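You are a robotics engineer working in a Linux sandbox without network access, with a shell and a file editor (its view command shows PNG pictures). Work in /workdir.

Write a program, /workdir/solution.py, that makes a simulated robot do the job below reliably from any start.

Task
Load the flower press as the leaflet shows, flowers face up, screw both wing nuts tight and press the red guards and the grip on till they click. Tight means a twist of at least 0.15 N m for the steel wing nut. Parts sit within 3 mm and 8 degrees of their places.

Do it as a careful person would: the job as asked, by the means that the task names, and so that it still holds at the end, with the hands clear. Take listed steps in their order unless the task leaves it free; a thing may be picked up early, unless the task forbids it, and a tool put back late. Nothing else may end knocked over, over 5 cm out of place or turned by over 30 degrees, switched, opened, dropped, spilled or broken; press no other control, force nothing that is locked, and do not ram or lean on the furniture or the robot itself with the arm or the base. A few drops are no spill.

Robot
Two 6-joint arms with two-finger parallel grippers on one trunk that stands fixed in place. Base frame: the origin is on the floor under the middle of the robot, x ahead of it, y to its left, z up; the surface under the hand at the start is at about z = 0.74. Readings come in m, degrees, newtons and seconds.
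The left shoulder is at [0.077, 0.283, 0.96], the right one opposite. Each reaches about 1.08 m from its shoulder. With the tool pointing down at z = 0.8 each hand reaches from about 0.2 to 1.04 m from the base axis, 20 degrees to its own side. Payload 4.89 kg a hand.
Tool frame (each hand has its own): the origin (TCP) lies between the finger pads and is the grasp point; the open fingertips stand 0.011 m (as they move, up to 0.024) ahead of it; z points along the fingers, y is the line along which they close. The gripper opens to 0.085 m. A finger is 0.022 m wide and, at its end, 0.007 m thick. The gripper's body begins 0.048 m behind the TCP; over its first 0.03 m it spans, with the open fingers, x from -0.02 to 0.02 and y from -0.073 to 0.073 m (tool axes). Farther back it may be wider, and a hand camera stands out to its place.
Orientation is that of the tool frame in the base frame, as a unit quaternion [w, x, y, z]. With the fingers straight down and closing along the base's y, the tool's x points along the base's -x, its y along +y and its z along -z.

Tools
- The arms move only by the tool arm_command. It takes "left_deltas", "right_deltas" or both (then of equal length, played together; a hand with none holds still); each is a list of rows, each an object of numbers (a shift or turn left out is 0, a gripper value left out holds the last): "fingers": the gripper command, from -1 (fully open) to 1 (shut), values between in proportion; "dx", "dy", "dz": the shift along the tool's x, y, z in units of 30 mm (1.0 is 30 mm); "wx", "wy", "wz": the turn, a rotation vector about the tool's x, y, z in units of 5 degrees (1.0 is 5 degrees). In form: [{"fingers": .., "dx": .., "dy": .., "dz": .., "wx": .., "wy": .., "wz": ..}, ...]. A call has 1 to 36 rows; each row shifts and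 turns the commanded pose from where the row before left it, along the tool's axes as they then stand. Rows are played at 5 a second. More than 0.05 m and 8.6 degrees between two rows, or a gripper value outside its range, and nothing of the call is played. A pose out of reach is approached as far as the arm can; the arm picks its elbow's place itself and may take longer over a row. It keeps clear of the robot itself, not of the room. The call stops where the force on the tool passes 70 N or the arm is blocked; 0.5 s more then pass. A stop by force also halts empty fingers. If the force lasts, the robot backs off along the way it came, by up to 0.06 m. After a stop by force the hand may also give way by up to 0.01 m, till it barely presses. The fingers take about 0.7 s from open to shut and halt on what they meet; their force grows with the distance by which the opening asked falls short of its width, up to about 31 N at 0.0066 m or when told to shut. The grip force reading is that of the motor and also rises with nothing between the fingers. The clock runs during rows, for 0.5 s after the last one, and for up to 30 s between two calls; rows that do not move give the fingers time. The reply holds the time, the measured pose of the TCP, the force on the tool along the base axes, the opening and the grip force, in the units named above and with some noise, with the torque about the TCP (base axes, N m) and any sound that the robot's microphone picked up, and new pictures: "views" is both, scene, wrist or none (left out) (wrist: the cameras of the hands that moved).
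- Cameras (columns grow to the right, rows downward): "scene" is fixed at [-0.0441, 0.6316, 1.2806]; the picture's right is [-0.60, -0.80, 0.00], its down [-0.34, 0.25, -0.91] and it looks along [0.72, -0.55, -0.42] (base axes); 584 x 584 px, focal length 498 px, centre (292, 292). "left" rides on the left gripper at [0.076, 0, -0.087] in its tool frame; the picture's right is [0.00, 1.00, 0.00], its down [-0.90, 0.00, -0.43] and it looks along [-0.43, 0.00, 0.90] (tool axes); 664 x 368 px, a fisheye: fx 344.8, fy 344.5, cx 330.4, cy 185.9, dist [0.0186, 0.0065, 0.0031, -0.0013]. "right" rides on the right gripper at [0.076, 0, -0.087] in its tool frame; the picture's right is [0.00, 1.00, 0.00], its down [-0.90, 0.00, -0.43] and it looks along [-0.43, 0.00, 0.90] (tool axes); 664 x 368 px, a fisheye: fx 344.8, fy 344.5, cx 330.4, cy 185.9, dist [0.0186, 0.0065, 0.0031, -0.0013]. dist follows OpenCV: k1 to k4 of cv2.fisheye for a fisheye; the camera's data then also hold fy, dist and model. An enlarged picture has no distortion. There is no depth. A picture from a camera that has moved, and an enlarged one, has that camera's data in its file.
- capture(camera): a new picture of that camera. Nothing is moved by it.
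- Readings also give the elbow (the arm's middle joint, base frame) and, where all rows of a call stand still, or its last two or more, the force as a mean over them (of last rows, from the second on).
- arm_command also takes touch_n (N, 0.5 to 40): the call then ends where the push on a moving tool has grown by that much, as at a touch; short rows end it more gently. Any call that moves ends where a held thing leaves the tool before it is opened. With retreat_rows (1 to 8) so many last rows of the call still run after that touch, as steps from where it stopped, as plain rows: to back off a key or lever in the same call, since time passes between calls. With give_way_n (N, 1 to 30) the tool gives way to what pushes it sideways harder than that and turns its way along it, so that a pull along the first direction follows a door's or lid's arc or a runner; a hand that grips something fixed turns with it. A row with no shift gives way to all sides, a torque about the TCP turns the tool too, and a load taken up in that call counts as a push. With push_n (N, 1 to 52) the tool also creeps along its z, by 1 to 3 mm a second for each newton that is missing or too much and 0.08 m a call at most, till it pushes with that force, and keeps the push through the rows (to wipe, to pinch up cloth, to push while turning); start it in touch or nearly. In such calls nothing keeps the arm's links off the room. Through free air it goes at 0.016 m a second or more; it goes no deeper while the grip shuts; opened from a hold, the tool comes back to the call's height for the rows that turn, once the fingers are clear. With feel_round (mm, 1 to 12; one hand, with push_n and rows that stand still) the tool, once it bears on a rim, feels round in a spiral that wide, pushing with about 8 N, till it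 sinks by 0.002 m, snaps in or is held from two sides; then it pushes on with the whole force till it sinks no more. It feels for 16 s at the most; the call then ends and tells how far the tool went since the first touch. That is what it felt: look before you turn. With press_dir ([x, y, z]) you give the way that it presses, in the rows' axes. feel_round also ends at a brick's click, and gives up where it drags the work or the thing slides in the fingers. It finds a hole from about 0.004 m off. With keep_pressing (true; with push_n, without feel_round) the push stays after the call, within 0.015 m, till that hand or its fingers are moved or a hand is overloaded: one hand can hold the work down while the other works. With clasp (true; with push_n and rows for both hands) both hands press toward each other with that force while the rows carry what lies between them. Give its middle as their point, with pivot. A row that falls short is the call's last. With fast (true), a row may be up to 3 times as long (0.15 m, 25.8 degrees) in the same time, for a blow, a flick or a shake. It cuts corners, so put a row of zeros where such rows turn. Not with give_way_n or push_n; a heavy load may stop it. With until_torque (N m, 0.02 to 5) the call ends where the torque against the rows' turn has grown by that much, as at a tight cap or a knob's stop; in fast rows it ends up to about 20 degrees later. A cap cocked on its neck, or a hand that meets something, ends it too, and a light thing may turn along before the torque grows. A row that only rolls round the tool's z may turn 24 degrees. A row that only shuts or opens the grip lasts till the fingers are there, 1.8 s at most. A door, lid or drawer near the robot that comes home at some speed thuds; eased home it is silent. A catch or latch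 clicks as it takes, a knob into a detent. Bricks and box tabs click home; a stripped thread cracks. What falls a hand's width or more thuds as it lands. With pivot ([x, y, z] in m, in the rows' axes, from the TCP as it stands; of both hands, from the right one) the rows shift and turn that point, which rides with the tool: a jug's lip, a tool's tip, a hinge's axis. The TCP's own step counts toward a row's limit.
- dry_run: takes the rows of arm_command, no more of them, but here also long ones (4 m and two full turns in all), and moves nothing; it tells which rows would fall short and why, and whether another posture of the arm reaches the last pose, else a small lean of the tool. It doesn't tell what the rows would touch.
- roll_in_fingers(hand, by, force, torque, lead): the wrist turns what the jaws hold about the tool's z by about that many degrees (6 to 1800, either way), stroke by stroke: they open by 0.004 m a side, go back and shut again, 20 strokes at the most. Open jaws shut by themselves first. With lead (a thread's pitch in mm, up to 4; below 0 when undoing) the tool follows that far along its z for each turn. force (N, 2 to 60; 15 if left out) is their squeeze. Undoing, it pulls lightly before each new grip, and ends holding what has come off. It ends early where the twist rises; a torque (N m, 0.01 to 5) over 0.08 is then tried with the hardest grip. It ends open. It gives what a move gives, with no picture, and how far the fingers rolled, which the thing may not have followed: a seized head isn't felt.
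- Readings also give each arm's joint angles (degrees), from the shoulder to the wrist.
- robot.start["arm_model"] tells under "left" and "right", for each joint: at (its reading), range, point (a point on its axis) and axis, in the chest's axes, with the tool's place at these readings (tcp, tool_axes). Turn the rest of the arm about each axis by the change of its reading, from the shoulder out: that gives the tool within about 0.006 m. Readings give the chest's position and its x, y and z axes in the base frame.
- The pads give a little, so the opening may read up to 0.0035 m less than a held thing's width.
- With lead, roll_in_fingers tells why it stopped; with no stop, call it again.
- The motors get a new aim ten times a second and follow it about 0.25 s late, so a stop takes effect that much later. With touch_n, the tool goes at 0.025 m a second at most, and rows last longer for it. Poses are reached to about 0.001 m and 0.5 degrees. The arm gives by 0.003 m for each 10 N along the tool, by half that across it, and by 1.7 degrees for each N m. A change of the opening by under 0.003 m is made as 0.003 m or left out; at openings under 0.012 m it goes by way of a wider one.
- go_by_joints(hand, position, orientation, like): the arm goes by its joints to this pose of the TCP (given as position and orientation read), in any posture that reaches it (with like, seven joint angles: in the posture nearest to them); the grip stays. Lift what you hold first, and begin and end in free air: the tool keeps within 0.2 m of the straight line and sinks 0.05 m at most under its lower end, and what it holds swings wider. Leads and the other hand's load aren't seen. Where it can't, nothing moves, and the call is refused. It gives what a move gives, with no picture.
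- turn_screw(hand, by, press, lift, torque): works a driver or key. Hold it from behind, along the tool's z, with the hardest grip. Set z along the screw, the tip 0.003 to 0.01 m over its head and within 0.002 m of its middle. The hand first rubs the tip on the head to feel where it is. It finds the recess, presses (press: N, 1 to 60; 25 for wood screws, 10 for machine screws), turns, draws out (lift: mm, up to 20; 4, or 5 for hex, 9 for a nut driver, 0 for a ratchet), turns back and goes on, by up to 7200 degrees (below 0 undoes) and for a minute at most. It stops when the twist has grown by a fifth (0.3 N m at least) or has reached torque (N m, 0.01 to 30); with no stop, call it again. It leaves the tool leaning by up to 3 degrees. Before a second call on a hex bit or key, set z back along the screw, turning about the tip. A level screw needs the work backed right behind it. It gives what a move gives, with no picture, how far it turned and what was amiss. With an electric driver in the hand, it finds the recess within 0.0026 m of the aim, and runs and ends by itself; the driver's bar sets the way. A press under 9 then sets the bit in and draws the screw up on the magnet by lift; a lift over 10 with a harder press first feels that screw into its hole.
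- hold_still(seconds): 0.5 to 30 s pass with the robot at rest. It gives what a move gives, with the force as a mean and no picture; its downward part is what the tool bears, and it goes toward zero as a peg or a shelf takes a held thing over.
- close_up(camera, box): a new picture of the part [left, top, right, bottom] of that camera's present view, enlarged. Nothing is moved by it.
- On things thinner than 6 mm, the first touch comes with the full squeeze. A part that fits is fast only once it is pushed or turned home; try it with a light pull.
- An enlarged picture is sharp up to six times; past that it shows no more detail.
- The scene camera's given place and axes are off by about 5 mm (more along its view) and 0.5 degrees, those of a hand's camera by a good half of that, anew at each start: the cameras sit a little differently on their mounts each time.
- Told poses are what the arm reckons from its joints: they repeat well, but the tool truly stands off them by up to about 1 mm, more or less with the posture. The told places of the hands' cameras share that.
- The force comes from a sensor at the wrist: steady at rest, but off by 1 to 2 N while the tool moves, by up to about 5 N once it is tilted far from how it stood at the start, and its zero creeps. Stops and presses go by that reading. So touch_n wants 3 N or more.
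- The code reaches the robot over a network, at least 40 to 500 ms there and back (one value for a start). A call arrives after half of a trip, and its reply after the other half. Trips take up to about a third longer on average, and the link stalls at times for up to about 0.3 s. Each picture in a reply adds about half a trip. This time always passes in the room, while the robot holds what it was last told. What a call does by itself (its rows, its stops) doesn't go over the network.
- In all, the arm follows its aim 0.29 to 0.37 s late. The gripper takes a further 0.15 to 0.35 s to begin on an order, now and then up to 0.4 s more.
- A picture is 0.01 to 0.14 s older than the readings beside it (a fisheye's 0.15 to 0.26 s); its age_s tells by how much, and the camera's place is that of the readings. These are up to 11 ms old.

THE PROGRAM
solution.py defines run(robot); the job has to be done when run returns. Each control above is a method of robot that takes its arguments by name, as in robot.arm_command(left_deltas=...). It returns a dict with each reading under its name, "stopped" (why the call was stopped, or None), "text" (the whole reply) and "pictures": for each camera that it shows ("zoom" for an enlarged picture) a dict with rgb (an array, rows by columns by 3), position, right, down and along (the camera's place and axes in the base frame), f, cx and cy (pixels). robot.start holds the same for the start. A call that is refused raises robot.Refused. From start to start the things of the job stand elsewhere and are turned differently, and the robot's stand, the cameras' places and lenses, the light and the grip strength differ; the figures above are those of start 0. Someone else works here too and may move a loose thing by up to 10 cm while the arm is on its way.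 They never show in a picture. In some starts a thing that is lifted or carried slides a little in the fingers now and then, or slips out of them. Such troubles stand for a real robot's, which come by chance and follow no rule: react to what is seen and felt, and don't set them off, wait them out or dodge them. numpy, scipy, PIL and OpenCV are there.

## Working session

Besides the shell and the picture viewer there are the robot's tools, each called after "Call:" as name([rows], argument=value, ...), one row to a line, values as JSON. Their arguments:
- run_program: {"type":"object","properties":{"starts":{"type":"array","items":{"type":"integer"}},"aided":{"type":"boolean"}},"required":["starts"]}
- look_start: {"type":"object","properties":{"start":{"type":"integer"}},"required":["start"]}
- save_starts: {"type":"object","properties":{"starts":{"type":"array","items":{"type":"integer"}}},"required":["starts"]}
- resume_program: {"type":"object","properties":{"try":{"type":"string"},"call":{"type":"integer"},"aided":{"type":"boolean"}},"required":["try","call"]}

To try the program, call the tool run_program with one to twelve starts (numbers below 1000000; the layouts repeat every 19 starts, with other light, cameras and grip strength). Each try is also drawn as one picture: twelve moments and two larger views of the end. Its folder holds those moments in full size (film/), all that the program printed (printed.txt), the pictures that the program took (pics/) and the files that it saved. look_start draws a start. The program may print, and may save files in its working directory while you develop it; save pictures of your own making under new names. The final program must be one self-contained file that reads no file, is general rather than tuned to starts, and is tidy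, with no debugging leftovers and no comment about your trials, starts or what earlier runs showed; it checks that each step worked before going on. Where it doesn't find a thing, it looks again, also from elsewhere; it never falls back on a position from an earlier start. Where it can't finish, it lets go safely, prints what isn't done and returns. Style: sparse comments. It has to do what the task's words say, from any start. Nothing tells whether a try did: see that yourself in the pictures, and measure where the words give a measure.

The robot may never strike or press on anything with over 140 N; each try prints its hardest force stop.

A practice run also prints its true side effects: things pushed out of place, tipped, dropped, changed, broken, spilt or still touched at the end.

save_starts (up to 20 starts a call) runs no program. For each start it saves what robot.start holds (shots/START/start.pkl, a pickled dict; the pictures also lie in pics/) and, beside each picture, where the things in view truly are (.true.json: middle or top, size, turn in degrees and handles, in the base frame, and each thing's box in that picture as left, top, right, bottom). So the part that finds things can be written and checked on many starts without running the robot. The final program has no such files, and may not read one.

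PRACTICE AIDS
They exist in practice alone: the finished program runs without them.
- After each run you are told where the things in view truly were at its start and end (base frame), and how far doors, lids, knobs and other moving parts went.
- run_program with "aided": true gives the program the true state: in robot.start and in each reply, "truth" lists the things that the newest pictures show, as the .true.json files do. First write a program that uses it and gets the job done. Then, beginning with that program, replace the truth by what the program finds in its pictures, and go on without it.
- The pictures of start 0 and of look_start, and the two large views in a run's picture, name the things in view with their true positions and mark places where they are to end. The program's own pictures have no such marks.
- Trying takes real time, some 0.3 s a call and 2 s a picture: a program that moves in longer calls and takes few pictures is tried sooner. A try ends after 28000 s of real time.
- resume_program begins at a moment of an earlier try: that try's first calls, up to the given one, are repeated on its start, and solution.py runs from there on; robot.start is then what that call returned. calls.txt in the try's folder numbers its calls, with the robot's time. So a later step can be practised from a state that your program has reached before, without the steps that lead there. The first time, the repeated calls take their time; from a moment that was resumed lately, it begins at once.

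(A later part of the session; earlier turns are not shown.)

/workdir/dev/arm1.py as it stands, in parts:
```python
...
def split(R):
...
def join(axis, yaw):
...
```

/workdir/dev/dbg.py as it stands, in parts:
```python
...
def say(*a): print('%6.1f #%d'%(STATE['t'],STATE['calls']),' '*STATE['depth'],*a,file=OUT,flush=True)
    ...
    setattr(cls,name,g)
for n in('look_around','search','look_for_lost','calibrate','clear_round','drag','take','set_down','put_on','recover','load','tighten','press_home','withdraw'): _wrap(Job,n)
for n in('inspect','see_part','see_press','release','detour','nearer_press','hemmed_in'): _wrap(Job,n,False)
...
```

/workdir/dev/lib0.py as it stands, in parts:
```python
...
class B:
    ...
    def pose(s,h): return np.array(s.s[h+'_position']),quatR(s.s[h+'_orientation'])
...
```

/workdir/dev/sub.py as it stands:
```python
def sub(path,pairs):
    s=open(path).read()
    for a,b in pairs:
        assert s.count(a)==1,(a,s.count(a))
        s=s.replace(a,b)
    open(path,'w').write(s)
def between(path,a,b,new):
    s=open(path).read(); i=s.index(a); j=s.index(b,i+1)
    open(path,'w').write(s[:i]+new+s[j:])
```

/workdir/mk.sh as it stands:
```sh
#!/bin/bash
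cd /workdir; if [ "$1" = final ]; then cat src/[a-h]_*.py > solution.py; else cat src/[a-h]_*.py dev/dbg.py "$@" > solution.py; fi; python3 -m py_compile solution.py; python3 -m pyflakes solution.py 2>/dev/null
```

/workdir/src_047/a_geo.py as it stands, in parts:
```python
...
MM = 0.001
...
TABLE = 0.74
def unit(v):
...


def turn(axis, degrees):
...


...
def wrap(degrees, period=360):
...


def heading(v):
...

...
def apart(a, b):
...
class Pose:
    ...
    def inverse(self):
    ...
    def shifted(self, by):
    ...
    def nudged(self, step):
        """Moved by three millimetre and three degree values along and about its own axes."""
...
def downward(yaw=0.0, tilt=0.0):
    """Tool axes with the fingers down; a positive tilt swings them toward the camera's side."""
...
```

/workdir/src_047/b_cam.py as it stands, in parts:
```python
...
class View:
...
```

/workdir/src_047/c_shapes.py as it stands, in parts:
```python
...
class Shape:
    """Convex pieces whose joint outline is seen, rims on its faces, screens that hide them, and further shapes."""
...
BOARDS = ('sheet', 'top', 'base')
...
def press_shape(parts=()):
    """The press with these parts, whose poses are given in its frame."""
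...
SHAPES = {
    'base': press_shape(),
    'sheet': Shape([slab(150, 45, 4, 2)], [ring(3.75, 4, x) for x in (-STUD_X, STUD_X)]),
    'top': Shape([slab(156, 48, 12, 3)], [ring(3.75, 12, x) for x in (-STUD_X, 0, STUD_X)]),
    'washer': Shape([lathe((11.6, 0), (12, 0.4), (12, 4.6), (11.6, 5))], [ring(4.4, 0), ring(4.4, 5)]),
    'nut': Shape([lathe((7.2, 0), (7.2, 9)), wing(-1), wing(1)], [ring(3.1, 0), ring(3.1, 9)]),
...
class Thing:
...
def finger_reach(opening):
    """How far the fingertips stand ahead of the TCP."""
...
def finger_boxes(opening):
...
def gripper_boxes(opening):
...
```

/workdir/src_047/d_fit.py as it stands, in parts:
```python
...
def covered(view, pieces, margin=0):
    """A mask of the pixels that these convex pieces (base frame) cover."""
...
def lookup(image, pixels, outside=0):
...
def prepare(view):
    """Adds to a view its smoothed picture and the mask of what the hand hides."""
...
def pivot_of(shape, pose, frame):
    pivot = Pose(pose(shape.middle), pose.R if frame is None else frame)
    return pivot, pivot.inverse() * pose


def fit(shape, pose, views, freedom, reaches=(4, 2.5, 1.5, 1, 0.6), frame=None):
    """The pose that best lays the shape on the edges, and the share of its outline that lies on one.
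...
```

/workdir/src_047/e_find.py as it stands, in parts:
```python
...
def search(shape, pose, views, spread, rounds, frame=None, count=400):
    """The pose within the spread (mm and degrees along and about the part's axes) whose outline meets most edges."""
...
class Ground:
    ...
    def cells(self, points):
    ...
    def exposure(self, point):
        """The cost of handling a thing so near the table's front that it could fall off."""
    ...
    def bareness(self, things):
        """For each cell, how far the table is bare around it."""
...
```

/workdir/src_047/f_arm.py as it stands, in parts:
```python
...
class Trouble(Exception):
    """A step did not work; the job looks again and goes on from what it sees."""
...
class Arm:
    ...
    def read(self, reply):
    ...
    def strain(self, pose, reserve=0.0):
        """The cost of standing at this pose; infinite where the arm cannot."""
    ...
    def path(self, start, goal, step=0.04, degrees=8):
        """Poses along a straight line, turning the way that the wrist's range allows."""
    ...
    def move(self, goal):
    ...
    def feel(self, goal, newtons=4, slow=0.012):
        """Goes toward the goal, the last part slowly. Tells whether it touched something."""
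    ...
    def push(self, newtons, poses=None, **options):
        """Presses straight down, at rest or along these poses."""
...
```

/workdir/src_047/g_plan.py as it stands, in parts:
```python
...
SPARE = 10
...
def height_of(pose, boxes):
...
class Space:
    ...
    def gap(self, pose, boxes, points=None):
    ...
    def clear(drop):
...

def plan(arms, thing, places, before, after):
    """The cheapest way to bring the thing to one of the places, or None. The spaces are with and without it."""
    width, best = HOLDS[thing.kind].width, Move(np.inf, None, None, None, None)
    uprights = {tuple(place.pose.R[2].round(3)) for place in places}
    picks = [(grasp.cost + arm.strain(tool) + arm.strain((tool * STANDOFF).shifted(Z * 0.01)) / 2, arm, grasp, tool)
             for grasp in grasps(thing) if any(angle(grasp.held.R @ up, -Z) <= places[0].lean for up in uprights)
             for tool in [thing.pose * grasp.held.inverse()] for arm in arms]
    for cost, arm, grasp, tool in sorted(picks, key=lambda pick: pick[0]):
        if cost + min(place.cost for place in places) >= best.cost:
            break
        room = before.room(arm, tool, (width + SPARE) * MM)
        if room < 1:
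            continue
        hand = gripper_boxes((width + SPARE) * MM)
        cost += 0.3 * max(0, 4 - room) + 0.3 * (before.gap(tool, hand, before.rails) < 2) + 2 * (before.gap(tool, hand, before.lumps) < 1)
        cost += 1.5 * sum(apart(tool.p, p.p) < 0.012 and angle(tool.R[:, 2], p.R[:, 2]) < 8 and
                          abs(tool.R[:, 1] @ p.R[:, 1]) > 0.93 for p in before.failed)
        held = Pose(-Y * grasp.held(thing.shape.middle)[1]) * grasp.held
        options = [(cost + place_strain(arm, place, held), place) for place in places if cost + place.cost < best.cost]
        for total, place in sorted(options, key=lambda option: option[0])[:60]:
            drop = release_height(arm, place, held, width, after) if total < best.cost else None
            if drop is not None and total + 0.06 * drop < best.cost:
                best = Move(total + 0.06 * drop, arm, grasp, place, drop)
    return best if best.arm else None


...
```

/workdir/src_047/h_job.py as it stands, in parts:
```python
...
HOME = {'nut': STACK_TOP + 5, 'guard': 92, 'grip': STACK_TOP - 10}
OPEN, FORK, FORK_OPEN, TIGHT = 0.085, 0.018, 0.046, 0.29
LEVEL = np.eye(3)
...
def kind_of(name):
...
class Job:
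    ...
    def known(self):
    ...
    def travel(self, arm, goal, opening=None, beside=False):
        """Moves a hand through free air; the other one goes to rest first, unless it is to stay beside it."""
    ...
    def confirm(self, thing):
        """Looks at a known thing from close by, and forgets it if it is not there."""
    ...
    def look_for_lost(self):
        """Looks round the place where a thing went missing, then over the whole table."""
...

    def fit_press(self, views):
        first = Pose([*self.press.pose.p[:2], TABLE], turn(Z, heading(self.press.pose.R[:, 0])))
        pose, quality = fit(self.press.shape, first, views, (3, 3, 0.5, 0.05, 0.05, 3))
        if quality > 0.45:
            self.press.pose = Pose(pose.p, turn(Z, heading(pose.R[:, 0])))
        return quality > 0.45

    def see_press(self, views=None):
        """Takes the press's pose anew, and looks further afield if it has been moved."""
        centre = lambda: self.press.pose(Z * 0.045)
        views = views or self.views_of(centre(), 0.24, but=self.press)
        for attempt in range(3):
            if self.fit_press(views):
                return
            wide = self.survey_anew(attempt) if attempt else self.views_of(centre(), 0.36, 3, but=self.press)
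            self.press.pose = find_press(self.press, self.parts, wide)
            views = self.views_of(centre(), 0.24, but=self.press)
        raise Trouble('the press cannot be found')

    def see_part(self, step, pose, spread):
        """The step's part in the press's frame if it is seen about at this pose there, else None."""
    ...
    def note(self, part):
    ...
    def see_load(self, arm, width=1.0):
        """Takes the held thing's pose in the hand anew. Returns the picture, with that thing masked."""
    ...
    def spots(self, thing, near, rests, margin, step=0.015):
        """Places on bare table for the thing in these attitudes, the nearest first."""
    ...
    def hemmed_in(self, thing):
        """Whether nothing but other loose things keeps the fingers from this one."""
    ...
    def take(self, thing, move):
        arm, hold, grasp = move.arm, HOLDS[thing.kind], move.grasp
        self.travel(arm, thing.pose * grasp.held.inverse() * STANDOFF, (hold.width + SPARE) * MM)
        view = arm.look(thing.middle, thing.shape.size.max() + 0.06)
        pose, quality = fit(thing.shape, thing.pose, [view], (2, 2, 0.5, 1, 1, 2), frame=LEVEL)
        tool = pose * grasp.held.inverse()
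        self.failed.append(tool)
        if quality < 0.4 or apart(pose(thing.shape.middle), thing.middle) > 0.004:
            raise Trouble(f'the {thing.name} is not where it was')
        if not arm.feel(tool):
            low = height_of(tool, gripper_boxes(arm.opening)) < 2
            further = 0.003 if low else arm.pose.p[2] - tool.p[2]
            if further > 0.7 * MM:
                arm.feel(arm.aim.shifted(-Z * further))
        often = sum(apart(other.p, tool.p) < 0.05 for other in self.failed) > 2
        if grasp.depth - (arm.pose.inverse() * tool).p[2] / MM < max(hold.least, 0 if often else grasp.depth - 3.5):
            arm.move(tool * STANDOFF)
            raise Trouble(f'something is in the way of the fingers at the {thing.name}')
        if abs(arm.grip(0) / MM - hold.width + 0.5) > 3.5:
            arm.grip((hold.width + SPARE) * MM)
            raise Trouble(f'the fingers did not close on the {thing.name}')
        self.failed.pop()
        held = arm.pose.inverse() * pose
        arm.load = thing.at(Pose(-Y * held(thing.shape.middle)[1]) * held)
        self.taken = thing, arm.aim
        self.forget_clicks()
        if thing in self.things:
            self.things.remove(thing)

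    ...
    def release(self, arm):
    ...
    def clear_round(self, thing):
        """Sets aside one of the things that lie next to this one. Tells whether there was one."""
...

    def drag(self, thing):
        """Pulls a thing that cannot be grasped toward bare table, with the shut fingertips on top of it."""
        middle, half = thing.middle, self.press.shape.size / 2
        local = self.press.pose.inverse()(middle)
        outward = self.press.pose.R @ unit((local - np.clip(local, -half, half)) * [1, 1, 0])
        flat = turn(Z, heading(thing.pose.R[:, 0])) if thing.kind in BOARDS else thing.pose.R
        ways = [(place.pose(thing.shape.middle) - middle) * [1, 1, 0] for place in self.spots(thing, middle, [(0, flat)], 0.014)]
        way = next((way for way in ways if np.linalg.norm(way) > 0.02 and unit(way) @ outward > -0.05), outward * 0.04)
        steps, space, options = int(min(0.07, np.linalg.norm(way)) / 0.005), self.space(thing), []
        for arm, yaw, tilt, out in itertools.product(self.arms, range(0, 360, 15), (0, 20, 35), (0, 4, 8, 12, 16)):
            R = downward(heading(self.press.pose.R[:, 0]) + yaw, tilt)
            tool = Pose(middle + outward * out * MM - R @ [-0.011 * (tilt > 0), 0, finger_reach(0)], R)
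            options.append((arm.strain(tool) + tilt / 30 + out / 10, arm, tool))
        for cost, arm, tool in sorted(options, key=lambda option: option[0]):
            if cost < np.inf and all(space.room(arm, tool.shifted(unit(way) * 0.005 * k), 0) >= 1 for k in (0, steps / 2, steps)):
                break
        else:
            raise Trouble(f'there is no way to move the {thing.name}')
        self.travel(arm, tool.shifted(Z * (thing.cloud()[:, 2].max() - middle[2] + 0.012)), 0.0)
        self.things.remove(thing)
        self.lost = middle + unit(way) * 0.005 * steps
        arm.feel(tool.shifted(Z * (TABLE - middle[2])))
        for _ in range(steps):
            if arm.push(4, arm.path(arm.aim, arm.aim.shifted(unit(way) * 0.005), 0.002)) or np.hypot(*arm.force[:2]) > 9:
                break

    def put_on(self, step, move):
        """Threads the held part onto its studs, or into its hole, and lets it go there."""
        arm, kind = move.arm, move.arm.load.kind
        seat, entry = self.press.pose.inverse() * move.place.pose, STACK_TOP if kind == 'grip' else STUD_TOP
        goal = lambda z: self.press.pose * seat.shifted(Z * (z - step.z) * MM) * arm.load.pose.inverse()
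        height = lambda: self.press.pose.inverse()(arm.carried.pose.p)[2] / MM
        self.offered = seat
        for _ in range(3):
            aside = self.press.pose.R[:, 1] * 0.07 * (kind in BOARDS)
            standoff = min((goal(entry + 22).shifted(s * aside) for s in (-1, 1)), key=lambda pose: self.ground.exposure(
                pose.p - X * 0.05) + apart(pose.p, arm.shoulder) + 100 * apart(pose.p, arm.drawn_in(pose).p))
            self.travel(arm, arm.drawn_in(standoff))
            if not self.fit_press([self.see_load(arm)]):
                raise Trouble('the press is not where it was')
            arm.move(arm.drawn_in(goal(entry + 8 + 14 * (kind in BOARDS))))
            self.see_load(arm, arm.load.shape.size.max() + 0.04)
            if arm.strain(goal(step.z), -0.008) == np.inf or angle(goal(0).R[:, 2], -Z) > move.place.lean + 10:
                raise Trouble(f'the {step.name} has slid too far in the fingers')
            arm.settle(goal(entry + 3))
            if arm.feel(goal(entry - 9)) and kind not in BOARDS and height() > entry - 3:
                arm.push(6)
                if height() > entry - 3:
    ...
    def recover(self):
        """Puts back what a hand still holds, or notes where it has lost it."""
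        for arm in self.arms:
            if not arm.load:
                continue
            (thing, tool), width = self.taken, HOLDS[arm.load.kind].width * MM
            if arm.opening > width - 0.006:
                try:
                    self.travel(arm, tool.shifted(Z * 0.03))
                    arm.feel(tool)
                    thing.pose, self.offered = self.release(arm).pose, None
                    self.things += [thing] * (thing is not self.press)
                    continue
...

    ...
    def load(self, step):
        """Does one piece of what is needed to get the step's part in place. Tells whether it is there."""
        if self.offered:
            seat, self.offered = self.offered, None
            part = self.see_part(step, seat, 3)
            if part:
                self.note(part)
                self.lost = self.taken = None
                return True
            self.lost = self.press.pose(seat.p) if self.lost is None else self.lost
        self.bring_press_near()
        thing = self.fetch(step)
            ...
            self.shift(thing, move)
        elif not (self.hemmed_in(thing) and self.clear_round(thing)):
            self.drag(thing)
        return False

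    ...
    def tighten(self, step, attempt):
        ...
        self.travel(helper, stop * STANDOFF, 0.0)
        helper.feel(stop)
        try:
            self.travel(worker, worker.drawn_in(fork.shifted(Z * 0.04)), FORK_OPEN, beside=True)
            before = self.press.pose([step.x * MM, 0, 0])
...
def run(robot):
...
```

```bash
cd /workdir; sed -n 1,82p src/a_geo.py | grep -n -A32 'class Pose'; python3 - <<'E'
exec(open('/workdir/dev/lib.py').read())
p=Pose([.7,.4,.75],turn(Z,13)@turn(X,2))
for i in range(32):
    a,b=pivot_of(SHAPES['sheet'],p,None); p=a.nudged(np.ones(6)*.01)*b
    if i%6==1: print(i,abs(p.R.T@p.R-np.eye(3)).max())
E
f=runs/047_start12/log.txt; awk '/> tighten/{f=1} /= tighten True/{print; f=0} f' $f | cut -c1-175 | grep -v '~ see_part'
```

```text
54:class Pose:
55-    def __init__(self, p=(0, 0, 0), R=None):
56-        self.p = np.array(p, float)
57-        self.R = np.eye(3) if R is None else np.array(R, float)
58-
59-    def __mul__(self, other):
60-        return Pose(self(other.p), self.R @ other.R)
61-
62-    def __call__(self, points):
63-        return np.asarray(points, float) @ self.R.T + self.p
64-
65-    def inverse(self):
66-        return Pose(-self.R.T @ self.p, self.R.T)
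67-
68-    def shifted(self, by):
69-        return Pose(self.p + by, self.R)
70-
71-    def nudged(self, step):
72-        """Moved by three millimetre and three degree values along and about its own axes."""
73-        return self * Pose(np.asarray(step[:3]) * MM, Rotation.from_rotvec(np.radians(step[3:])).as_matrix())
74-
75-
76-def axes(y, z):
77-    return np.stack([np.cross(y, z), y, z], 1)
78-
79-
80-def downward(yaw=0.0, tilt=0.0):
81-    """Tool axes with the fingers down; a positive tilt swings them toward the camera's side."""
82-    return turn(Z, yaw) @ np.diag([-1.0, 1.0, -1.0]) @ turn(Y, tilt)
1 2.7755575615628914e-15
7 1.861288900784075e-12
13 1.3567088563704033e-09
19 9.889938306084645e-07
25 0.0007206819239174989
31 0.4083907041464835
 983.5 #427  > tighten nut@-61,76 0
1000.0 #433   ~ fit_press fit [v138] q0.74 d [ 0.82 -0.27 -0.16] rot [ 0.  -0.   0.9]
1016.1 #438   . l {'until_torque': 0.25} [ 748.  -132.7  838.2] F [-0.9, -0.1, 0.0] M [0.01, -0.13, 0.03] w 0.0185
1033.0 #442   . l {'until_torque': 0.25} [ 748.  -132.6  837.8] F [-0.5, 0.1, 0.3] M [-0.02, -0.1, 0.03] w 0.0188
1049.7 #446   . l {'until_torque': 0.25} [ 748.3 -132.6  838. ] F [-1.2, 0.7, 0.9] M [-0.09, -0.16, 0.02] w 0.0182
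1066.7 #450   . l {'until_torque': 0.25} [ 748.2 -132.6  837.9] F [-0.9, 0.0, 0.5] M [0.0, -0.15, 0.02] w 0.0182
1083.2 #454   . l {'until_torque': 0.25} [ 748.1 -132.3  838. ] F [-0.8, 0.4, 1.2] M [-0.03, -0.13, 0.01] w 0.0185
1099.9 #458   . l {'until_torque': 0.25} [ 748.  -132.1  837.7] F [-1.2, 0.7, 0.3] M [-0.06, -0.22, 0.02] w 0.0185
1116.7 #462   . l {'until_torque': 0.25} [ 748.  -132.2  837.7] F [-1.0, -0.1, 0.8] M [0.01, -0.18, 0.02] w 0.0188
1133.6 #466   . l {'until_torque': 0.25} [ 748.  -132.8  838. ] F [-0.4, 0.1, 0.3] M [-0.02, -0.1, 0.02] w 0.0188
1150.5 #470   . l {'until_torque': 0.25} [ 748.3 -132.8  837.7] F [-0.9, 0.3, 1.2] M [-0.01, -0.16, 0.01] w 0.0182
1167.2 #474   . l {'until_torque': 0.25} [ 748.2 -132.5  838.1] F [-0.7, 0.1, 0.6] M [0.0, -0.13, 0.02] w 0.0182
1183.9 #478   . l {'until_torque': 0.25} [ 748.5 -132.6  838.2] F [-0.7, -0.1, 0.8] M [-0.01, -0.16, 0.04] w 0.0185
1200.8 #482   . l {'until_torque': 0.25} [ 748.  -132.2  837.9] F [-0.4, 0.3, 0.3] M [0.02, -0.12, 0.06] w 0.0152
1212.4 #486   . l {'until_torque': 0.25} [ 748.2 -131.2  837.6] F [-0.7, 2.5, 1.1] M [0.02, -0.14, 0.39] w 0.0191 stopped in row 10 (left hand): the torque grew by the amount 
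1232.9 #496     ~ fit_press fit [v139,v140] q0.32 d [ 0.96  0.25 -0.04] rot [-0.   0.  -0.9]
1248.6 #502     ~ find_press best_of [v141,v142,v143] q0.73 d [ 0.47 -0.42  0.42] rot [ 0.   0.  -5.2]
1259.4 #506     ~ fit_press fit [v144,v145] q0.61 d [ 0.14 -0.8   0.23] rot [-0.  -0.  -0.2]
1259.4 #506    = press (806.1 -114.8 740.2 y13.3 t0.0)
1259.4 #506   = see_part nut(-61.4 0.8 69.5 y87.9 t0.0) q0.65
1259.4 #506  = tighten True
1350.4 #548  > tighten nut@61,76 0
1371.9 #555   ~ fit_press fit [v157] q0.73 d [-0.12  0.75 -0.02] rot [0. 0. 0.]
1386.8 #559   . r {'until_torque': 0.25} [866.  -97.7 838.3] F [-0.4, 0.0, 0.6] M [0.04, -0.08, 0.02] w 0.0185
1403.3 #563   . r {'until_torque': 0.25} [865.9 -97.6 838. ] F [-0.8, -0.2, 0.6] M [0.01, -0.07, 0.01] w 0.0188
1419.9 #567   . r {'until_torque': 0.25} [866.  -97.7 838. ] F [-0.7, 0.0, 0.5] M [0.02, -0.12, 0.02] w 0.0182
1436.8 #571   . r {'until_torque': 0.25} [865.7 -97.5 837.8] F [-0.6, 0.3, 0.3] M [0.0, -0.13, 0.03] w 0.0182
1453.5 #575   . r {'until_torque': 0.25} [865.6 -97.7 837.7] F [-0.2, -0.2, 0.8] M [0.05, -0.06, 0.01] w 0.0185
1470.4 #579   . r {'until_torque': 0.25} [865.7 -97.8 837.7] F [-0.6, 0.1, 0.4] M [0.0, -0.11, 0.0] w 0.0185
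1487.3 #583   . r {'until_torque': 0.25} [865.7 -97.8 837.6] F [-0.6, 0.3, 0.7] M [-0.04, -0.12, 0.01] w 0.0188
1504.0 #587   . r {'until_torque': 0.25} [865.7 -97.6 837.5] F [-0.5, 0.2, 0.5] M [0.01, -0.1, 0.03] w 0.0182
1520.7 #591   . r {'until_torque': 0.25} [865.8 -97.7 837.5] F [-0.5, 0.0, 0.7] M [0.0, -0.11, 0.01] w 0.0182
1537.3 #595   . r {'until_torque': 0.25} [865.8 -97.8 837.7] F [-0.4, 0.0, 0.2] M [0.0, -0.1, 0.0] w 0.0185
1554.0 #599   . r {'until_torque': 0.25} [866.  -97.8 837.5] F [-0.7, -0.2, 0.5] M [0.02, -0.11, -0.01] w 0.0185
1571.0 #603   . r {'until_torque': 0.25} [866.1 -97.6 838. ] F [-0.8, 0.2, 0.4] M [-0.05, -0.14, 0.0] w 0.0188
1590.0 #607   . r {'until_torque': 0.25} [866.9 -97.4 837.5] F [0.1, -0.5, -0.5] M [-0.02, -0.19, 0.12] w 0.0188
1601.9 #611   . r {'until_torque': 0.25} [866.2 -98.6 838.4] F [-0.5, 0.1, 0.6] M [0.03, -0.1, 0.0] w 0.0211 stopped in row 13 (right hand): the torque grew by the amount aske
1603.2 #612   . r {'until_torque': 0.24} [866.7 -99.2 838.4] F [0.0, -1.4, 0.3] M [-0.02, -0.08, 0.15] w 0.0195 stopped in row 4 (right hand): the torque grew by the amount as
1604.2 #613   . r {'until_torque': 0.1} [ 866.8 -100.1  838. ] F [-0.9, 0.0, 0.2] M [0.02, -0.14, -0.01] w 0.0201 stopped in row 2 (right hand): the torque grew by the amount 
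1605.6 #614   . r {'until_torque': 0.25} [ 866.7 -100.5  837.8] F [-1.0, -0.9, 0.7] M [-0.09, -0.18, 0.1] w 0.0208 stopped in row 3 (right hand): the torque grew by the amount
1613.9 #617  ! tighten Trouble('the fingers slip on the nut')
1613.9 #617  > recover
1613.9 #617  > tighten nut@61,76 1
1629.5 #623     ~ fit_press fit [v158,v159] q0.25 d [-1.27 -0.42 -0.09] rot [-0.   0.  -1.1]
1645.5 #629     ~ find_press best_of [v160,v161,v162] q0.74 d [-2.4  -2.35  0.24] rot [ 0.   0.  -6.9]
1656.5 #633     ~ fit_press fit [v163,v164] q0.67 d [-0.12 -0.26  0.27] rot [-0.  -0.  -0.1]
1656.5 #633    = press (803.3 -115.5 740.3 y6.5 t0.0)
1656.5 #633   = see_part nut(60.5 -0.6 69.8 y-97.1 t0.0) q0.59
1677.0 #639   ~ fit_press fit [v165] q0.69 d [0.07 0.37 0.03] rot [-0.   0.   0.7]
1690.5 #646   . r {'until_torque': 0.25} [ 864.7 -108.1  838.3] F [-1.2, -1.9, 1.1] M [-0.07, -0.16, 0.26] w 0.0191 stopped in row 12 (right hand): the torque grew by the amou
1691.3 #647   . r {'until_torque': 0.1} [ 864.4 -107.4  838.3] F [-0.7, 0.0, 0.5] M [0.03, -0.1, -0.03] w 0.0277 stopped in row 1 (right hand): the torque grew by the amount a
1699.0 #650  ! tighten Trouble('the fingers slip on the nut')
1699.0 #650  > recover
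1699.0 #650  > tighten nut@61,76 2
1714.6 #656     ~ fit_press fit [v166,v167] q0.27 d [-0.45  0.2   0.09] rot [ 0.  -0.  -1.7]
1730.4 #662     ~ find_press best_of [v168,v169,v170] q0.78 d [-0.79  0.96  0.61] rot [ 0.   0.  -5.9]
1741.2 #666     ~ fit_press fit [v171,v172] q0.77 d [ 0.25 -0.27  0.41] rot [-0.  -0.  -0.3]
1741.2 #666    = press (802.9 -114.5 740.4 y1.0 t0.0)
1741.2 #666   = see_part nut(60.1 -0.2 69.7 y-97.0 t0.0) q0.60
1761.3 #672   ~ fit_press fit [v173] q0.78 d [-0.22  0.51  0.05] rot [-0.  0. -0.]
1774.0 #678   . r {'until_torque': 0.25} [ 864.5 -113.2  837.8] F [-2.4, -3.2, 0.7] M [-0.03, -0.18, 0.47] w 0.0191 stopped in row 14 (right hand): the torque grew by the amou
1798.7 #688     ~ fit_press fit [v174,v175] q0.28 d [-0.9   0.1   0.11] rot [ 0.  -0.  -0.9]
1814.4 #694     ~ find_press best_of [v176,v177,v178] q0.71 d [-0.8   0.6  -0.04] rot [ 0.   0.  -4.6]
1825.2 #698     ~ fit_press fit [v179,v180] q0.62 d [ 0.19 -0.9   0.17] rot [-0. -0.  0.]
1825.2 #698    = press (802.0 -114.3 740.2 y-3.6 t0.0)
1825.2 #698   = see_part nut(60.4 0.2 69.3 y82.8 t0.0) q0.63
1825.2 #698  = tighten True
```

```bash
cd /workdir; cat > dev/slack.py <<'E'
import re,glob,sys,numpy as np
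for f in sorted(sum([glob.glob(f'/workdir/runs/{p}_start*/log.txt') for p in sys.argv[1:]],[])):
    P=None; cur=None; out=[]
    for l in open(f):
        m=re.search(r'= press \(([-\d.]+) ([-\d.]+) [-\d.]+ y([-\d.]+)',l)
        if m:
            Q=np.array(list(map(float,m.groups())))
            if cur and cur['n']:
                a,b=np.radians([P[2],Q[2]]); u=lambda t:np.array([np.cos(t),np.sin(t)]); v=np.array([-np.sin(a),np.cos(a)]); s=np.sign(cur['x'])
                d=lambda x:(Q[:2]+x*u(b)-P[:2]-x*u(a))
                out.append('%s n%d far%+.1f nut%+.1f al%+.1f T%.2f%s'%(cur['h'],cur['n'],s*d(-65*s)@v,s*d(61*s)@v,d(0)@u(a),cur['T'],cur['e'])); cur=None
            P=Q
        m=re.search(r'> tighten nut@(-?\d+)',l)
        if m: cur=dict(x=int(m[1]),n=0,e='')
        if cur and 'until_torque' in l: cur['n']+=1; cur['T']=float(re.search(r'M \[.*?, .*?, (.*?)\]',l)[1]); cur['h']=l.split('. ')[1][0]
        if cur and 'slip on' in l: cur['e']=' SLIP'
    if out: print(f.split('/')[3],' | '.join(out))
E
python3 dev/slack.py 043 047
```

```text
043_start13 l n13 far+4.8 nut-6.4 al+1.5 T0.37 | l n1 far+2.9 nut-3.7 al-1.8 T0.45
043_start6 r n13 far+2.0 nut-5.7 al+4.9 T0.33 | l n14 far+5.6 nut-1.0 al-1.5 T0.41
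043_start8 r n13 far+5.3 nut-2.0 al+2.2 T0.41 | l n13 far+4.7 nut-5.9 al-1.1 T0.43
047_start0 r n14 far+1.8 nut-6.7 al+2.0 T0.35 | l n13 far+3.2 nut-0.8 al-1.6 T0.39
047_start12 l n13 far+6.8 nut-2.8 al+0.9 T0.39 | r n1 far+5.4 nut-4.7 al-0.9 T0.47
047_start15 r n16 far+4.4 nut-3.1 al+2.8 T0.41 | l n13 far+3.7 nut-1.4 al-1.3 T0.45
047_start5 r n13 far+6.3 nut-0.5 al+0.6 T0.38 | l n1 far+0.8 nut-4.5 al-0.1 T0.37
047_start7 l n14 far+5.1 nut-5.0 al-1.9 T0.34 | r n17 far+3.9 nut-2.0 al+2.7 T0.35
```

```bash
cd /workdir; f=runs/047_start3/log.txt; n=$(grep -n '> drag' $f | head -1 | cut -d: -f1); sed -n "$((n-4)),$((n+48))p" $f | cut -c1-170
```

```text
1850.3 #952    ~ examine best_of [v279,v280] q0.69 d [ 0.13 -0.02 -0.36] rot [ 0.1  0.3 -0.8]
1850.3 #952   = inspect True nut(594.2 14.1 750.0 y-61.7 t110.6) q0.69
1850.3 #952   = detour None
1850.3 #952   = hemmed_in False
1850.3 #952   > drag nut(594.2 14.1 750.0 y-61.7 t110.6) q0.69
1863.2 #956    . l {'touch_n': 4} [586.2  10.7 779.7] F [-0.5, -0.6, 0.4] M [0.11, -0.08, 0.0] w 0.0 stopped in row 7 (left hand): the force on the tool changed by as muc
1864.8 #957    . l {'push_n': 4} [583.9   6.6 777. ] F [-0.5, 0.1, -1.1] M [0.01, -0.06, -0.02] w 0.0
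1866.3 #958    . l {'push_n': 4} [581.8   1.6 771.5] F [-0.4, -0.4, -0.3] M [0.08, -0.06, -0.01] w 0.0
1867.9 #959    . l {'push_n': 4} [580.   -3.2 768.9] F [-0.3, 0.4, 2.5] M [0.2, -0.04, 0.01] w 0.0
1869.5 #960    . l {'push_n': 4} [578.2  -8.  767.4] F [-1.6, -0.1, 3.2] M [0.08, -0.23, -0.01] w 0.0
1869.5 #960  = load False
1869.5 #960  > load nut@-61,76
1869.5 #960   > look_for_lost
1888.2 #969    > search [v281,v282,v283,v284] [14,36,60,95]
1901.7 #973      ~ examine best_of [v285,v286] q0.69 d [ 0.02  0.14 -0.88] rot [-0.3  2.  -0.8]
1901.7 #973     = inspect True nut(593.1 15.7 750.5 y-60.0 t117.0) q0.69
1901.7 #973    = things missing {}
1910.8 #977    ~ examine best_of [v287,v288] q0.68 d [-0.29 -0.61 -0.06] rot [2.9 6.1 2.1]
1910.8 #977   = inspect True nut(593.1 15.1 750.3 y-58.1 t113.2) q0.68
1910.8 #977   = detour None
1910.8 #977   = hemmed_in False
1910.8 #977   > drag nut(593.1 15.1 750.3 y-58.1 t113.2) q0.68
1917.8 #980    . l {'touch_n': 4} [586.4  11.9 779.8] F [-0.8, -0.7, 0.1] M [0.15, -0.1, -0.01] w 0.0 stopped in row 6 (left hand): the force on the tool changed by as mu
1919.3 #981    . l {'push_n': 4} [584.9   8.4 779.5] F [0.9, 1.9, 3.8] M [0.17, -0.07, -0.01] w 0.0
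1920.9 #982    . l {'push_n': 4} [582.8   2.2 779. ] F [-0.1, -0.9, 2.7] M [0.15, -0.08, -0.01] w 0.0
1922.5 #983    . l {'push_n': 4} [580.4  -2.2 775.8] F [-1.4, -0.2, 1.6] M [0.05, -0.11, -0.01] w 0.0
1924.0 #984    . l {'push_n': 4} [578.9  -6.7 771.3] F [-0.8, -0.7, -0.6] M [0.12, -0.09, -0.01] w 0.0
1924.0 #984  = load False
1924.0 #984  > load nut@-61,76
1924.0 #984   > look_for_lost
1942.7 #993    > search [v289,v290,v291,v292] [14,36,60,95]
1956.3 #997      ~ examine best_of [v293,v294] q0.69 d [-0.02 -0.05 -0.59] rot [-1.3  2.8 -0.9]
1956.3 #997     = inspect True nut(590.9 9.2 750.4 y-59.2 t116.2) q0.69
1956.3 #997    = things missing {}
1965.4 #1001    ~ examine best_of [v295,v296] q0.65 d [-0.67 -0.23  0.27] rot [3.3 2.5 2.7]
1965.4 #1001   = inspect True nut(590.2 9.1 750.6 y-56.5 t115.8) q0.65
1965.4 #1001   = detour Move[right c8.5 d3.2 drop1 to(601.7 9.4 743.6 y30.6 t30.0)]
1965.4 #1001   > take nut(590.2 9.1 750.6 y-56.5 t115.8) q0.65 Move[right c8.5 d3.2 drop1 to(601.7 9.4 743.6 y30.6 t30.0)]
1976.6 #1005    ~ take fit [v297] q0.31 d [ 0.42 -1.07 -0.01] rot [-0.3 -0.2  0.3]
1976.6 #1005   ! take Trouble('the nut is not where it was')
1976.6 #1005  ! load Trouble('the nut is not where it was')
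1976.6 #1005  > recover
1976.6 #1005  > load nut@-61,76
1985.2 #1010    ~ examine best_of [v298,v299] q0.79 d [ 0.54 -1.09 -0.99] rot [-4.1 -2.2 -3.3]
1985.2 #1010   = inspect True nut(590.8 7.9 750.4 y-59.9 t115.6) q0.79
1985.2 #1010   = detour Move[left c6.2 d4.6 drop0 to(602.0 23.9 743.5 y89.9 t30.0)]
1985.2 #1010   > take nut(590.8 7.9 750.4 y-59.9 t115.6) q0.79 Move[left c6.2 d4.6 drop0 to(602.0 23.9 743.5 y89.9 t30.0)]
1997.3 #1014    ~ take fit [v300] q0.93 d [ 0.2   0.32 -0.02] rot [ 0.  -0.3 -0.2]
1999.7 #1015    . l {'touch_n': 4} [561.4  -8.2 771.5] F [-2.2, 0.2, -0.7] M [0.02, -0.23, -0.29] w 0.0485 stopped in row 8 (left hand): the force on the tool changed by 
2000.9 #1016   ! take Trouble('something is in the way of the fingers at the nut')
2000.9 #1016  ! load Trouble('something is in the way of the fingers at the nut')
2000.9 #1016  > recover
2000.9 #1016  > load nut@-61,76
```

```bash
cd /workdir; python3 - <<'E'
exec(open('/workdir/dev/sub.py').read())
sub('/workdir/src/d_fit.py',[("""    pivot = Pose(pose(shape.middle), pose.R if frame is None else frame)
    return pivot, pivot.inverse() * pose
""","""    pose = Pose(pose.p, Rotation.from_matrix(pose.R).as_matrix())
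    pivot = Pose(pose(shape.middle), pose.R if frame is None else frame)
    return pivot, pivot.inverse() * pose
""")])
E
cat > dev/f1.py <<'E'
exec(open('/workdir/dev/lib.py').read())
NUM=r'([-\d.]+)'
def cases(run):
    L=pickle.load(open(f'/workdir/runs/{run}/log.pkl','rb')); F=pickle.load(open(f'/workdir/runs/{run}/fits.pkl','rb'))
    P=None; parts={}; out=[]; what=''
    for l in open(f'/workdir/runs/{run}/log.txt'):
        m=re.search(rf'= press \({NUM} {NUM} {NUM} y{NUM}',l)
        if m: P=Pose([float(m[1])/1e3,float(m[2])/1e3,.74],turn(Z,float(m[4])))
        m=re.search(rf'= see_part (\w+)\({NUM} {NUM} {NUM} y{NUM}',l)
        if m:
            t=Thing(kind_of(m[1]),Pose(np.array(m.groups()[1:4],float)*MM,turn(Z,float(m[5])))); parts[(t.kind,round(float(m[2])/60),round(float(m[4])/4)*(t.kind=='sheet'))]=t
        m=re.search(r'> (put_on|tighten) (\w+)',l)
        if m: what=m[2] if m[1]=='put_on' else 'tighten'
        m=re.search(r'fit_press fit \[v(\d+)\] q',l)
        if m and P is not None:
            n=int(m[1]); p=L[n]; p['rgb']=cv2.imdecode(p['enc'],1); v=prepare(View(p,p['error'],Pose(*p['tool']),p['opening'])); v.n=n; v.hand=p['hand']
            for f in [f for f in F if f[0]==n and f[1]=='see_load'][-1:]:
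                if len(f[3])>3: v.hidden|=covered(v,[f[3]],max(3,v.f*.008))
            yield what,v,P,list(parts.values())
_outline=outline
def variant(k):
    global outline
    def outline(shape,pose,view,samples=260):
        if not shape.extras: return _outline(shape,pose,view,samples)
        bare=Shape(shape.pieces,shape.rims,shape.screens); top=len(shape.extras)>2
        found=[_outline(bare,pose,view,int(samples*k[0 if not top else 1]))]+[_outline(e,pose,view,int(samples*(k[2] if i<2 else k[3]))) for i,e in enumerate(shape.extras)]
        return tuple(map(np.vstack,zip(*found)))
def job(run):
    o=[]; last=None
    for what,v,P,parts in cases(run):
        if last==(what,len(parts),v.hand): continue
        last=(what,len(parts),v.hand); S=press_shape(parts); s='%s %-8s v%3d %s'%(run[-7:],what,v.n,v.hand[0]); row=[]
        for k,yaw in VAR:
            variant(k); p,q=fit(S,P,[v],(3,3,.5,.05,.05,yaw)); d=(p.p-P.p)*1e3
            row.append((q,d[0],d[1],wrap(heading(p.R[:,0])-heading(P.R[:,0]))))
        o.append((s,row))
    return o
VAR=[((1,1,.33,.33),3),((1,1,.33,.33),.25),((1,1,.33,1),.25),((1,.4,.5,1),.25)]
if __name__=='__main__':
    R=sum(mp.Pool(2).map(job,[r.split('/')[-1] for r in sorted(glob.glob('/workdir/runs/047_start*'))],1),[])
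    for s,row in R:
        a=np.array(row)
        if a[:,0].min()<.6 or np.ptp(a[:,1:3],axis=0).max()>.6 or abs(a[:,3]).max()>.45: print(s,' | '.join('q%.2f %+.1f %+.1f %+.1f'%r for r in row))
    A=np.array([r for s,r in R]); print(len(R),'meanq',A[...,0].mean(0),'yaw rms',np.sqrt((A[...,3]**2).mean(0)))
E
OMP_NUM_THREADS=1 python3 dev/f1.py
```

```text
_start0 washer   v115 l q0.51 +0.1 -1.0 +0.9 | q0.57 -0.1 -0.2 -0.1 | q0.71 -0.1 -0.2 -0.1 | q0.79 -0.3 -0.5 -0.0
_start0 nut      v126 l q0.76 +0.7 +0.1 -0.6 | q0.61 +0.4 +0.4 -0.1 | q0.63 +0.4 +0.4 -0.1 | q0.61 +0.4 +0.4 -0.1
_start0 tighten  v130 r q0.44 -1.5 +0.7 +1.2 | q0.35 -0.8 -0.2 +0.1 | q0.49 +0.1 -1.3 +0.1 | q0.52 +0.0 -1.3 +0.1
_start0 tighten  v171 l q0.71 -0.8 +0.4 +0.0 | q0.71 -0.8 +0.4 +0.0 | q0.61 -1.0 +0.1 +0.0 | q0.59 -0.0 -0.4 +0.1
_start0 guard    v177 l q0.72 +0.4 +0.3 -0.0 | q0.71 +0.4 +0.3 -0.0 | q0.58 +0.4 +0.3 -0.0 | q0.59 -0.4 +0.2 -0.1
_start0 guard    v186 l q0.69 -0.4 -0.1 -0.1 | q0.69 -0.5 -0.2 -0.1 | q0.57 -0.5 -0.2 -0.1 | q0.67 -0.8 +0.2 -0.1
_start0 grip     v195 l q0.54 +0.3 -0.2 -0.4 | q0.79 -0.2 +0.2 +0.1 | q0.81 -0.2 +0.1 +0.1 | q0.80 -0.1 +0.0 +0.1
start12 tighten  v138 l q0.74 +0.8 -0.3 +0.9 | q0.61 +1.1 -1.2 +0.2 | q0.63 +1.1 -1.2 +0.2 | q0.67 +1.1 -1.2 +0.2
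start12 guard    v184 r q0.78 +0.4 +0.5 +0.1 | q0.76 +0.4 +0.5 +0.0 | q0.62 +0.4 +0.5 +0.1 | q0.51 -0.2 +0.5 +0.1
start12 guard    v193 r q0.54 -0.3 +0.8 +0.7 | q0.47 -0.1 +0.6 +0.1 | q0.43 +0.2 -0.3 +0.0 | q0.54 +0.2 -0.3 +0.1
start12 grip     v202 r q0.61 -0.1 -0.1 +0.6 | q0.47 -0.0 -0.1 -0.0 | q0.42 -0.0 -0.1 +0.0 | q0.45 -0.0 -0.9 +0.0
start15 tighten  v129 r q0.50 +0.4 -0.5 -0.1 | q0.48 +0.5 -0.6 +0.0 | q0.45 +0.5 -0.6 +0.1 | q0.72 -0.7 -0.0 +0.0
start15 tighten  v154 l q0.47 +0.0 +0.8 -0.1 | q0.48 +0.0 +0.8 -0.1 | q0.56 +0.2 +0.5 +0.2 | q0.56 +0.2 +0.5 +0.2
start15 grip     v184 r q0.20 -0.4 +0.5 +0.0 | q0.20 -0.4 +0.5 +0.0 | q0.67 -0.3 -0.7 -0.1 | q0.78 -0.3 -0.8 -0.1
_start3 divider  v 47 l q0.80 +1.3 +1.3 +1.2 | q0.77 +0.1 +1.3 +0.1 | q0.77 +0.1 +1.3 +0.1 | q0.76 +0.1 +1.3 +0.1
_start3 divider  v133 l q0.86 +1.8 +1.6 +1.2 | q0.81 +0.5 +1.6 +0.1 | q0.81 +0.5 +1.6 +0.1 | q0.80 +0.5 +1.7 +0.1
_start3 washer   v235 l q0.78 +0.1 +0.5 +0.0 | q0.78 +0.1 +0.4 +0.0 | q0.70 +0.1 +0.5 -0.0 | q0.53 -0.6 +0.6 -0.1
_start3 washer   v242 l q0.77 +0.1 -0.4 -0.1 | q0.77 +0.1 -0.4 -0.1 | q0.59 +0.1 -0.4 -0.1 | q0.64 -0.9 +0.1 +0.1
_start5 tighten  v129 r q0.63 -0.4 +0.3 +0.0 | q0.63 -0.4 +0.3 +0.0 | q0.54 +0.2 -0.0 +0.0 | q0.49 +0.9 -2.0 +0.1
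_start5 tighten  v148 l q0.67 +0.6 +1.5 +0.0 | q0.67 +0.6 +1.5 +0.0 | q0.63 +0.4 +1.5 -0.1 | q0.75 +0.8 +0.4 +0.3
_start5 guard    v157 r q0.76 +0.2 +1.0 -0.6 | q0.77 +0.1 +0.8 -0.2 | q0.59 -0.2 +0.4 +0.0 | q0.64 -0.4 +0.3 -0.0
_start5 grip     v186 l q0.77 -0.4 +0.9 +0.2 | q0.77 -0.4 +0.9 +0.0 | q0.66 -0.4 +0.9 +0.0 | q0.58 -0.4 +0.9 +0.0
_start7 purple   v122 r q0.63 -1.4 +0.4 -0.1 | q0.62 -1.4 +0.4 -0.0 | q0.62 -1.4 +0.4 -0.0 | q0.55 +0.1 +1.1 +0.1
_start7 tighten  v167 l q0.73 -0.3 +0.0 -0.0 | q0.73 -0.3 +0.0 -0.0 | q0.65 -0.3 -0.2 -0.0 | q0.68 -1.3 +0.1 +0.0
_start7 nut      v182 r q0.72 -0.1 +1.4 +0.1 | q0.72 -0.1 +1.4 +0.1 | q0.60 -0.1 +1.4 +0.1 | q0.55 +0.2 +1.0 +0.1
_start7 tighten  v186 r q0.45 +0.1 -0.7 +0.1 | q0.46 +0.1 -0.7 +0.1 | q0.48 +1.2 -1.5 +0.3 | q0.47 +0.8 -1.8 +0.2
_start7 guard    v192 l q0.72 -1.1 -0.7 -1.6 | q0.39 -0.2 -0.0 -0.1 | q0.52 -0.2 -0.1 -0.3 | q0.53 -0.2 -0.1 -0.2
_start7 guard    v201 l q0.69 -0.3 +0.5 -0.0 | q0.68 -0.3 +0.5 -0.0 | q0.56 -0.2 +0.5 +0.0 | q0.50 -0.2 +0.4 +0.1
_start7 grip     v210 r q0.76 +1.6 +1.3 +1.2 | q0.65 +0.2 +1.6 +0.0 | q0.72 +1.1 +1.6 +0.1 | q0.70 +1.1 +1.6 +0.1
103 meanq [0.779 0.772 0.761 0.76 ] yaw rms [0.354 0.069 0.08  0.089]
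```

```bash
cd /workdir; python3 - <<'E'
exec(open('/workdir/dev/sub.py').read())
H='/workdir/src/h_job.py'
between(H,"    def fit_press(self, views):","    def see_press(",'''    def fit_press(self, views, twist=3):
        """Corrects the press's pose, by its top alone if the rest is not plain. Tells whether it is about where it was."""
        first = Pose([*self.press.pose.p[:2], TABLE], turn(Z, heading(self.press.pose.R[:, 0])))
        for shape, sure in zip([self.press.shape] + self.press.shape.extras[2:], (0.5, 0.6)):
            pose, quality = fit(shape, first, views, (3, 3, 0.5, 0.05, 0.05, twist))
            if quality > sure:
                self.press.pose = Pose(pose.p, turn(Z, heading(pose.R[:, 0])))
                return True
        return False

''')
between(H,"    def drag(self, thing):","    def put_on(",'''    def clear_slide(self, thing, options):
        """The cheapest of the (cost, arm, tool, way) options along which the shut fingers are clear."""
        space = self.space(thing)
        for cost, arm, tool, way in sorted(options, key=lambda option: option[0]):
            poses = [tool.shifted(way * share) for share in (0, 0.5, 1)]
            if cost < np.inf and all(min(space.room(arm, pose, 0), space.gap(pose, finger_boxes(0))) >= 1 for pose in poses):
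                self.travel(arm, tool.shifted(Z * (np.ptp(thing.cloud()[:, 2]) + 0.012)), 0.0)
                self.things.remove(thing)
                self.failed, self.lost = [], thing.middle + way
                return arm, tool, way
        raise Trouble(f'there is no way to move the {thing.name}')

    def drag(self, thing):
        """Pulls a flat thing toward bare table, with the shut fingertips on top of it."""
        middle, half = thing.middle, self.press.shape.size / 2
        local = self.press.pose.inverse()(middle)
        outward = self.press.pose.R @ unit((local - np.clip(local, -half, half)) * [1, 1, 0])
        flat = turn(Z, heading(thing.pose.R[:, 0]))
        ways = [(place.pose(thing.shape.middle) - middle) * [1, 1, 0] for place in self.spots(thing, middle, [(0, flat)], 0.014)]
        way = next((way for way in ways if np.linalg.norm(way) > 0.02 and unit(way) @ outward > -0.05), outward * 0.04)
        way, options = unit(way) * min(0.07, np.linalg.norm(way)), []
        for arm, yaw, tilt, out in itertools.product(self.arms, range(0, 360, 15), (0, 20, 35), (0, 4, 8, 12, 16)):
            R = downward(heading(self.press.pose.R[:, 0]) + yaw, tilt)
            tool = Pose(middle + outward * out * MM - R @ [-0.011 * (tilt > 0), 0, finger_reach(0)], R)
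            options.append((arm.strain(tool) + tilt / 30 + out / 10, arm, tool, way))
        arm, tool, way = self.clear_slide(thing, options)
        arm.feel(tool.shifted(Z * (TABLE - middle[2])))
        for _ in range(int(np.linalg.norm(way) / 0.005)):
            if arm.push(4, arm.path(arm.aim, arm.aim.shifted(unit(way) * 0.005), 0.002)) or np.hypot(*arm.force[:2]) > 9:
                break

    def shove(self, thing):
        """Pushes a small thing toward bare table, with the shut fingertips behind it."""
        middle, cloud, options = thing.middle, thing.cloud(), []
        bare = self.ground.bareness([other for other in self.known() if other is not thing])
        for arm, yaw, quarter, tilt in itertools.product(self.arms, range(0, 360, 15), range(0, 360, 90), (0, 25)):
            way, R = turn(Z, yaw) @ X, downward(yaw + quarter, tilt)
            tool = Pose(middle - way * (((middle - cloud) @ way).max() + 0.017) - R @ Z * finger_reach(0), R)
            tool = tool.shifted(Z * (cloud[:, 2].min() - TABLE + (2.5 - height_of(tool, finger_boxes(0))) * MM))
            room = np.minimum(0.03, lookup(bare, self.ground.cells(middle + np.outer((-0.02, 0.015, 0.03, 0.04), way)))).mean()
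            options.append((arm.strain(tool) + tilt / 30 - 200 * room + 3 * self.ground.exposure(middle + way * 0.04), arm, tool, way * 0.04))
        arm, tool, way = self.clear_slide(thing, options)
        if arm.feel(tool):
            arm.move(arm.aim.shifted(Z * MM))
        arm.feel(arm.aim.shifted(way), 5, 0.04)
        arm.move(arm.aim.shifted(-way / 8))

''')
sub(H,[("""            if not self.fit_press([self.see_load(arm)]):
""","""            if not self.fit_press([self.see_load(arm)], 0.25 if kind in BOARDS else 3):
"""),
("""                    thing.pose, self.offered = self.release(arm).pose, None
""","""                    thing.pose = self.release(arm).pose
"""),
("""            seat, self.offered = self.offered, None
            part = self.see_part(step, seat, 3)
            if part:
                self.note(part)
                self.lost = self.taken = None
                return True
            self.lost = self.press.pose(seat.p) if self.lost is None else self.lost
""","""            if self.taken[0] in self.things:
                self.see_press()
            elif part := self.see_part(step, self.offered, 3):
                self.note(part)
                self.lost = self.taken = self.offered = None
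                return True
            elif self.lost is None:
                self.lost = self.press.pose(self.offered.p)
            self.offered = None
"""),
("""        elif not (self.hemmed_in(thing) and self.clear_round(thing)):
            self.drag(thing)
""","""        elif not (self.hemmed_in(thing) and self.clear_round(thing)):
            (self.shove if thing.kind in HOME else self.drag)(thing)
"""),
("""        helper.feel(stop)
""","""        helper.feel(stop)
        helper.feel(helper.aim.shifted(self.press.pose.R[:, 1] * -np.sign(step.x) * SLACK))
"""),
("OPEN, FORK, FORK_OPEN, TIGHT = 0.085, 0.018, 0.046, 0.29","OPEN, FORK, FORK_OPEN, SLACK, TIGHT = 0.085, 0.018, 0.046, 0.004, 0.29"),
("""        often = sum(apart(other.p, tool.p) < 0.05 for other in self.failed) > 2
""","""        often = len(failures(thing, self.failed)) > 2
"""),
])
G='/workdir/src/g_plan.py'
sub(G,[("""def plan(arms, thing, places, before, after):""","""def failures(thing, tools):
    \"\"\"Those of the failed grasps that were aimed at this thing.\"\"\"
    return [tool for tool in tools
            if (np.abs(thing.pose.inverse()(tool(Z * 0.018)) - thing.shape.middle) < thing.shape.size / 2 + 0.015).all()]


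def plan(arms, thing, places, before, after):"""),
("""    uprights = {""","""    failed = failures(thing, before.failed)
    if len(failed) > 4:
        return None
    uprights = {"""),
("""        room = before.room(arm, tool, (width + SPARE) * MM)
        if room < 1:
            continue
        hand = gripper_boxes((width + SPARE) * MM)
        cost += 0.3 * max(0, 4 - room) + 0.3 * (before.gap(tool, hand, before.rails) < 2) + 2 * (before.gap(tool, hand, before.lumps) < 1)
""","""        room, hand = before.room(arm, tool, (width + SPARE) * MM), gripper_boxes((width + SPARE) * MM)
        if room < 1 or (bumps := before.gap(tool, hand, before.lumps) < 1) and failed:
            continue
        cost += 0.3 * max(0, 4 - room) + 0.3 * (before.gap(tool, hand, before.rails) < 2) + 2 * bumps
"""),
("abs(tool.R[:, 1] @ p.R[:, 1]) > 0.93 for p in before.failed)","abs(tool.R[:, 1] @ p.R[:, 1]) > 0.93 for p in failed)")])
sub('/workdir/dev/dbg.py',[("'clear_round','drag',","'clear_round','drag','shove',")])
E
./mk.sh; grep -n "failed" src/h_job.py
```

```text
27:        self.things, self.parts, self.failed = [], [], []
41:        return Space([*clouds, self.ground.walls, *more], *map(self.ground.points, (Ground.RAIL, Ground.LUMP)), self.failed)
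370:        self.failed.append(tool)
378:        often = len(failures(thing, self.failed)) > 2
385:        self.failed.pop()
444:                self.failed, self.lost = [], thing.middle + way
659:        raise GiveUp('it failed too often')
```

```bash
cd /workdir; cat > dev/stage.py <<'E'


_around=Job.look_around
def _staged(self):
    _around(self)
    for name in ('nut','guard','grip'):
        try:
            t=min((t for t in self.things if t.name==name),key=lambda t:apart(t.middle,(.68,0)))
            if self.confirm(t): self.shove(t); say('STAGE expect',self.lost); self.look_for_lost()
        except Trouble as e: say('STAGE trouble',e); self.recover()
Job.look_around=_staged
E
./mk.sh dev/stage.py
```

```text
(no output)
```

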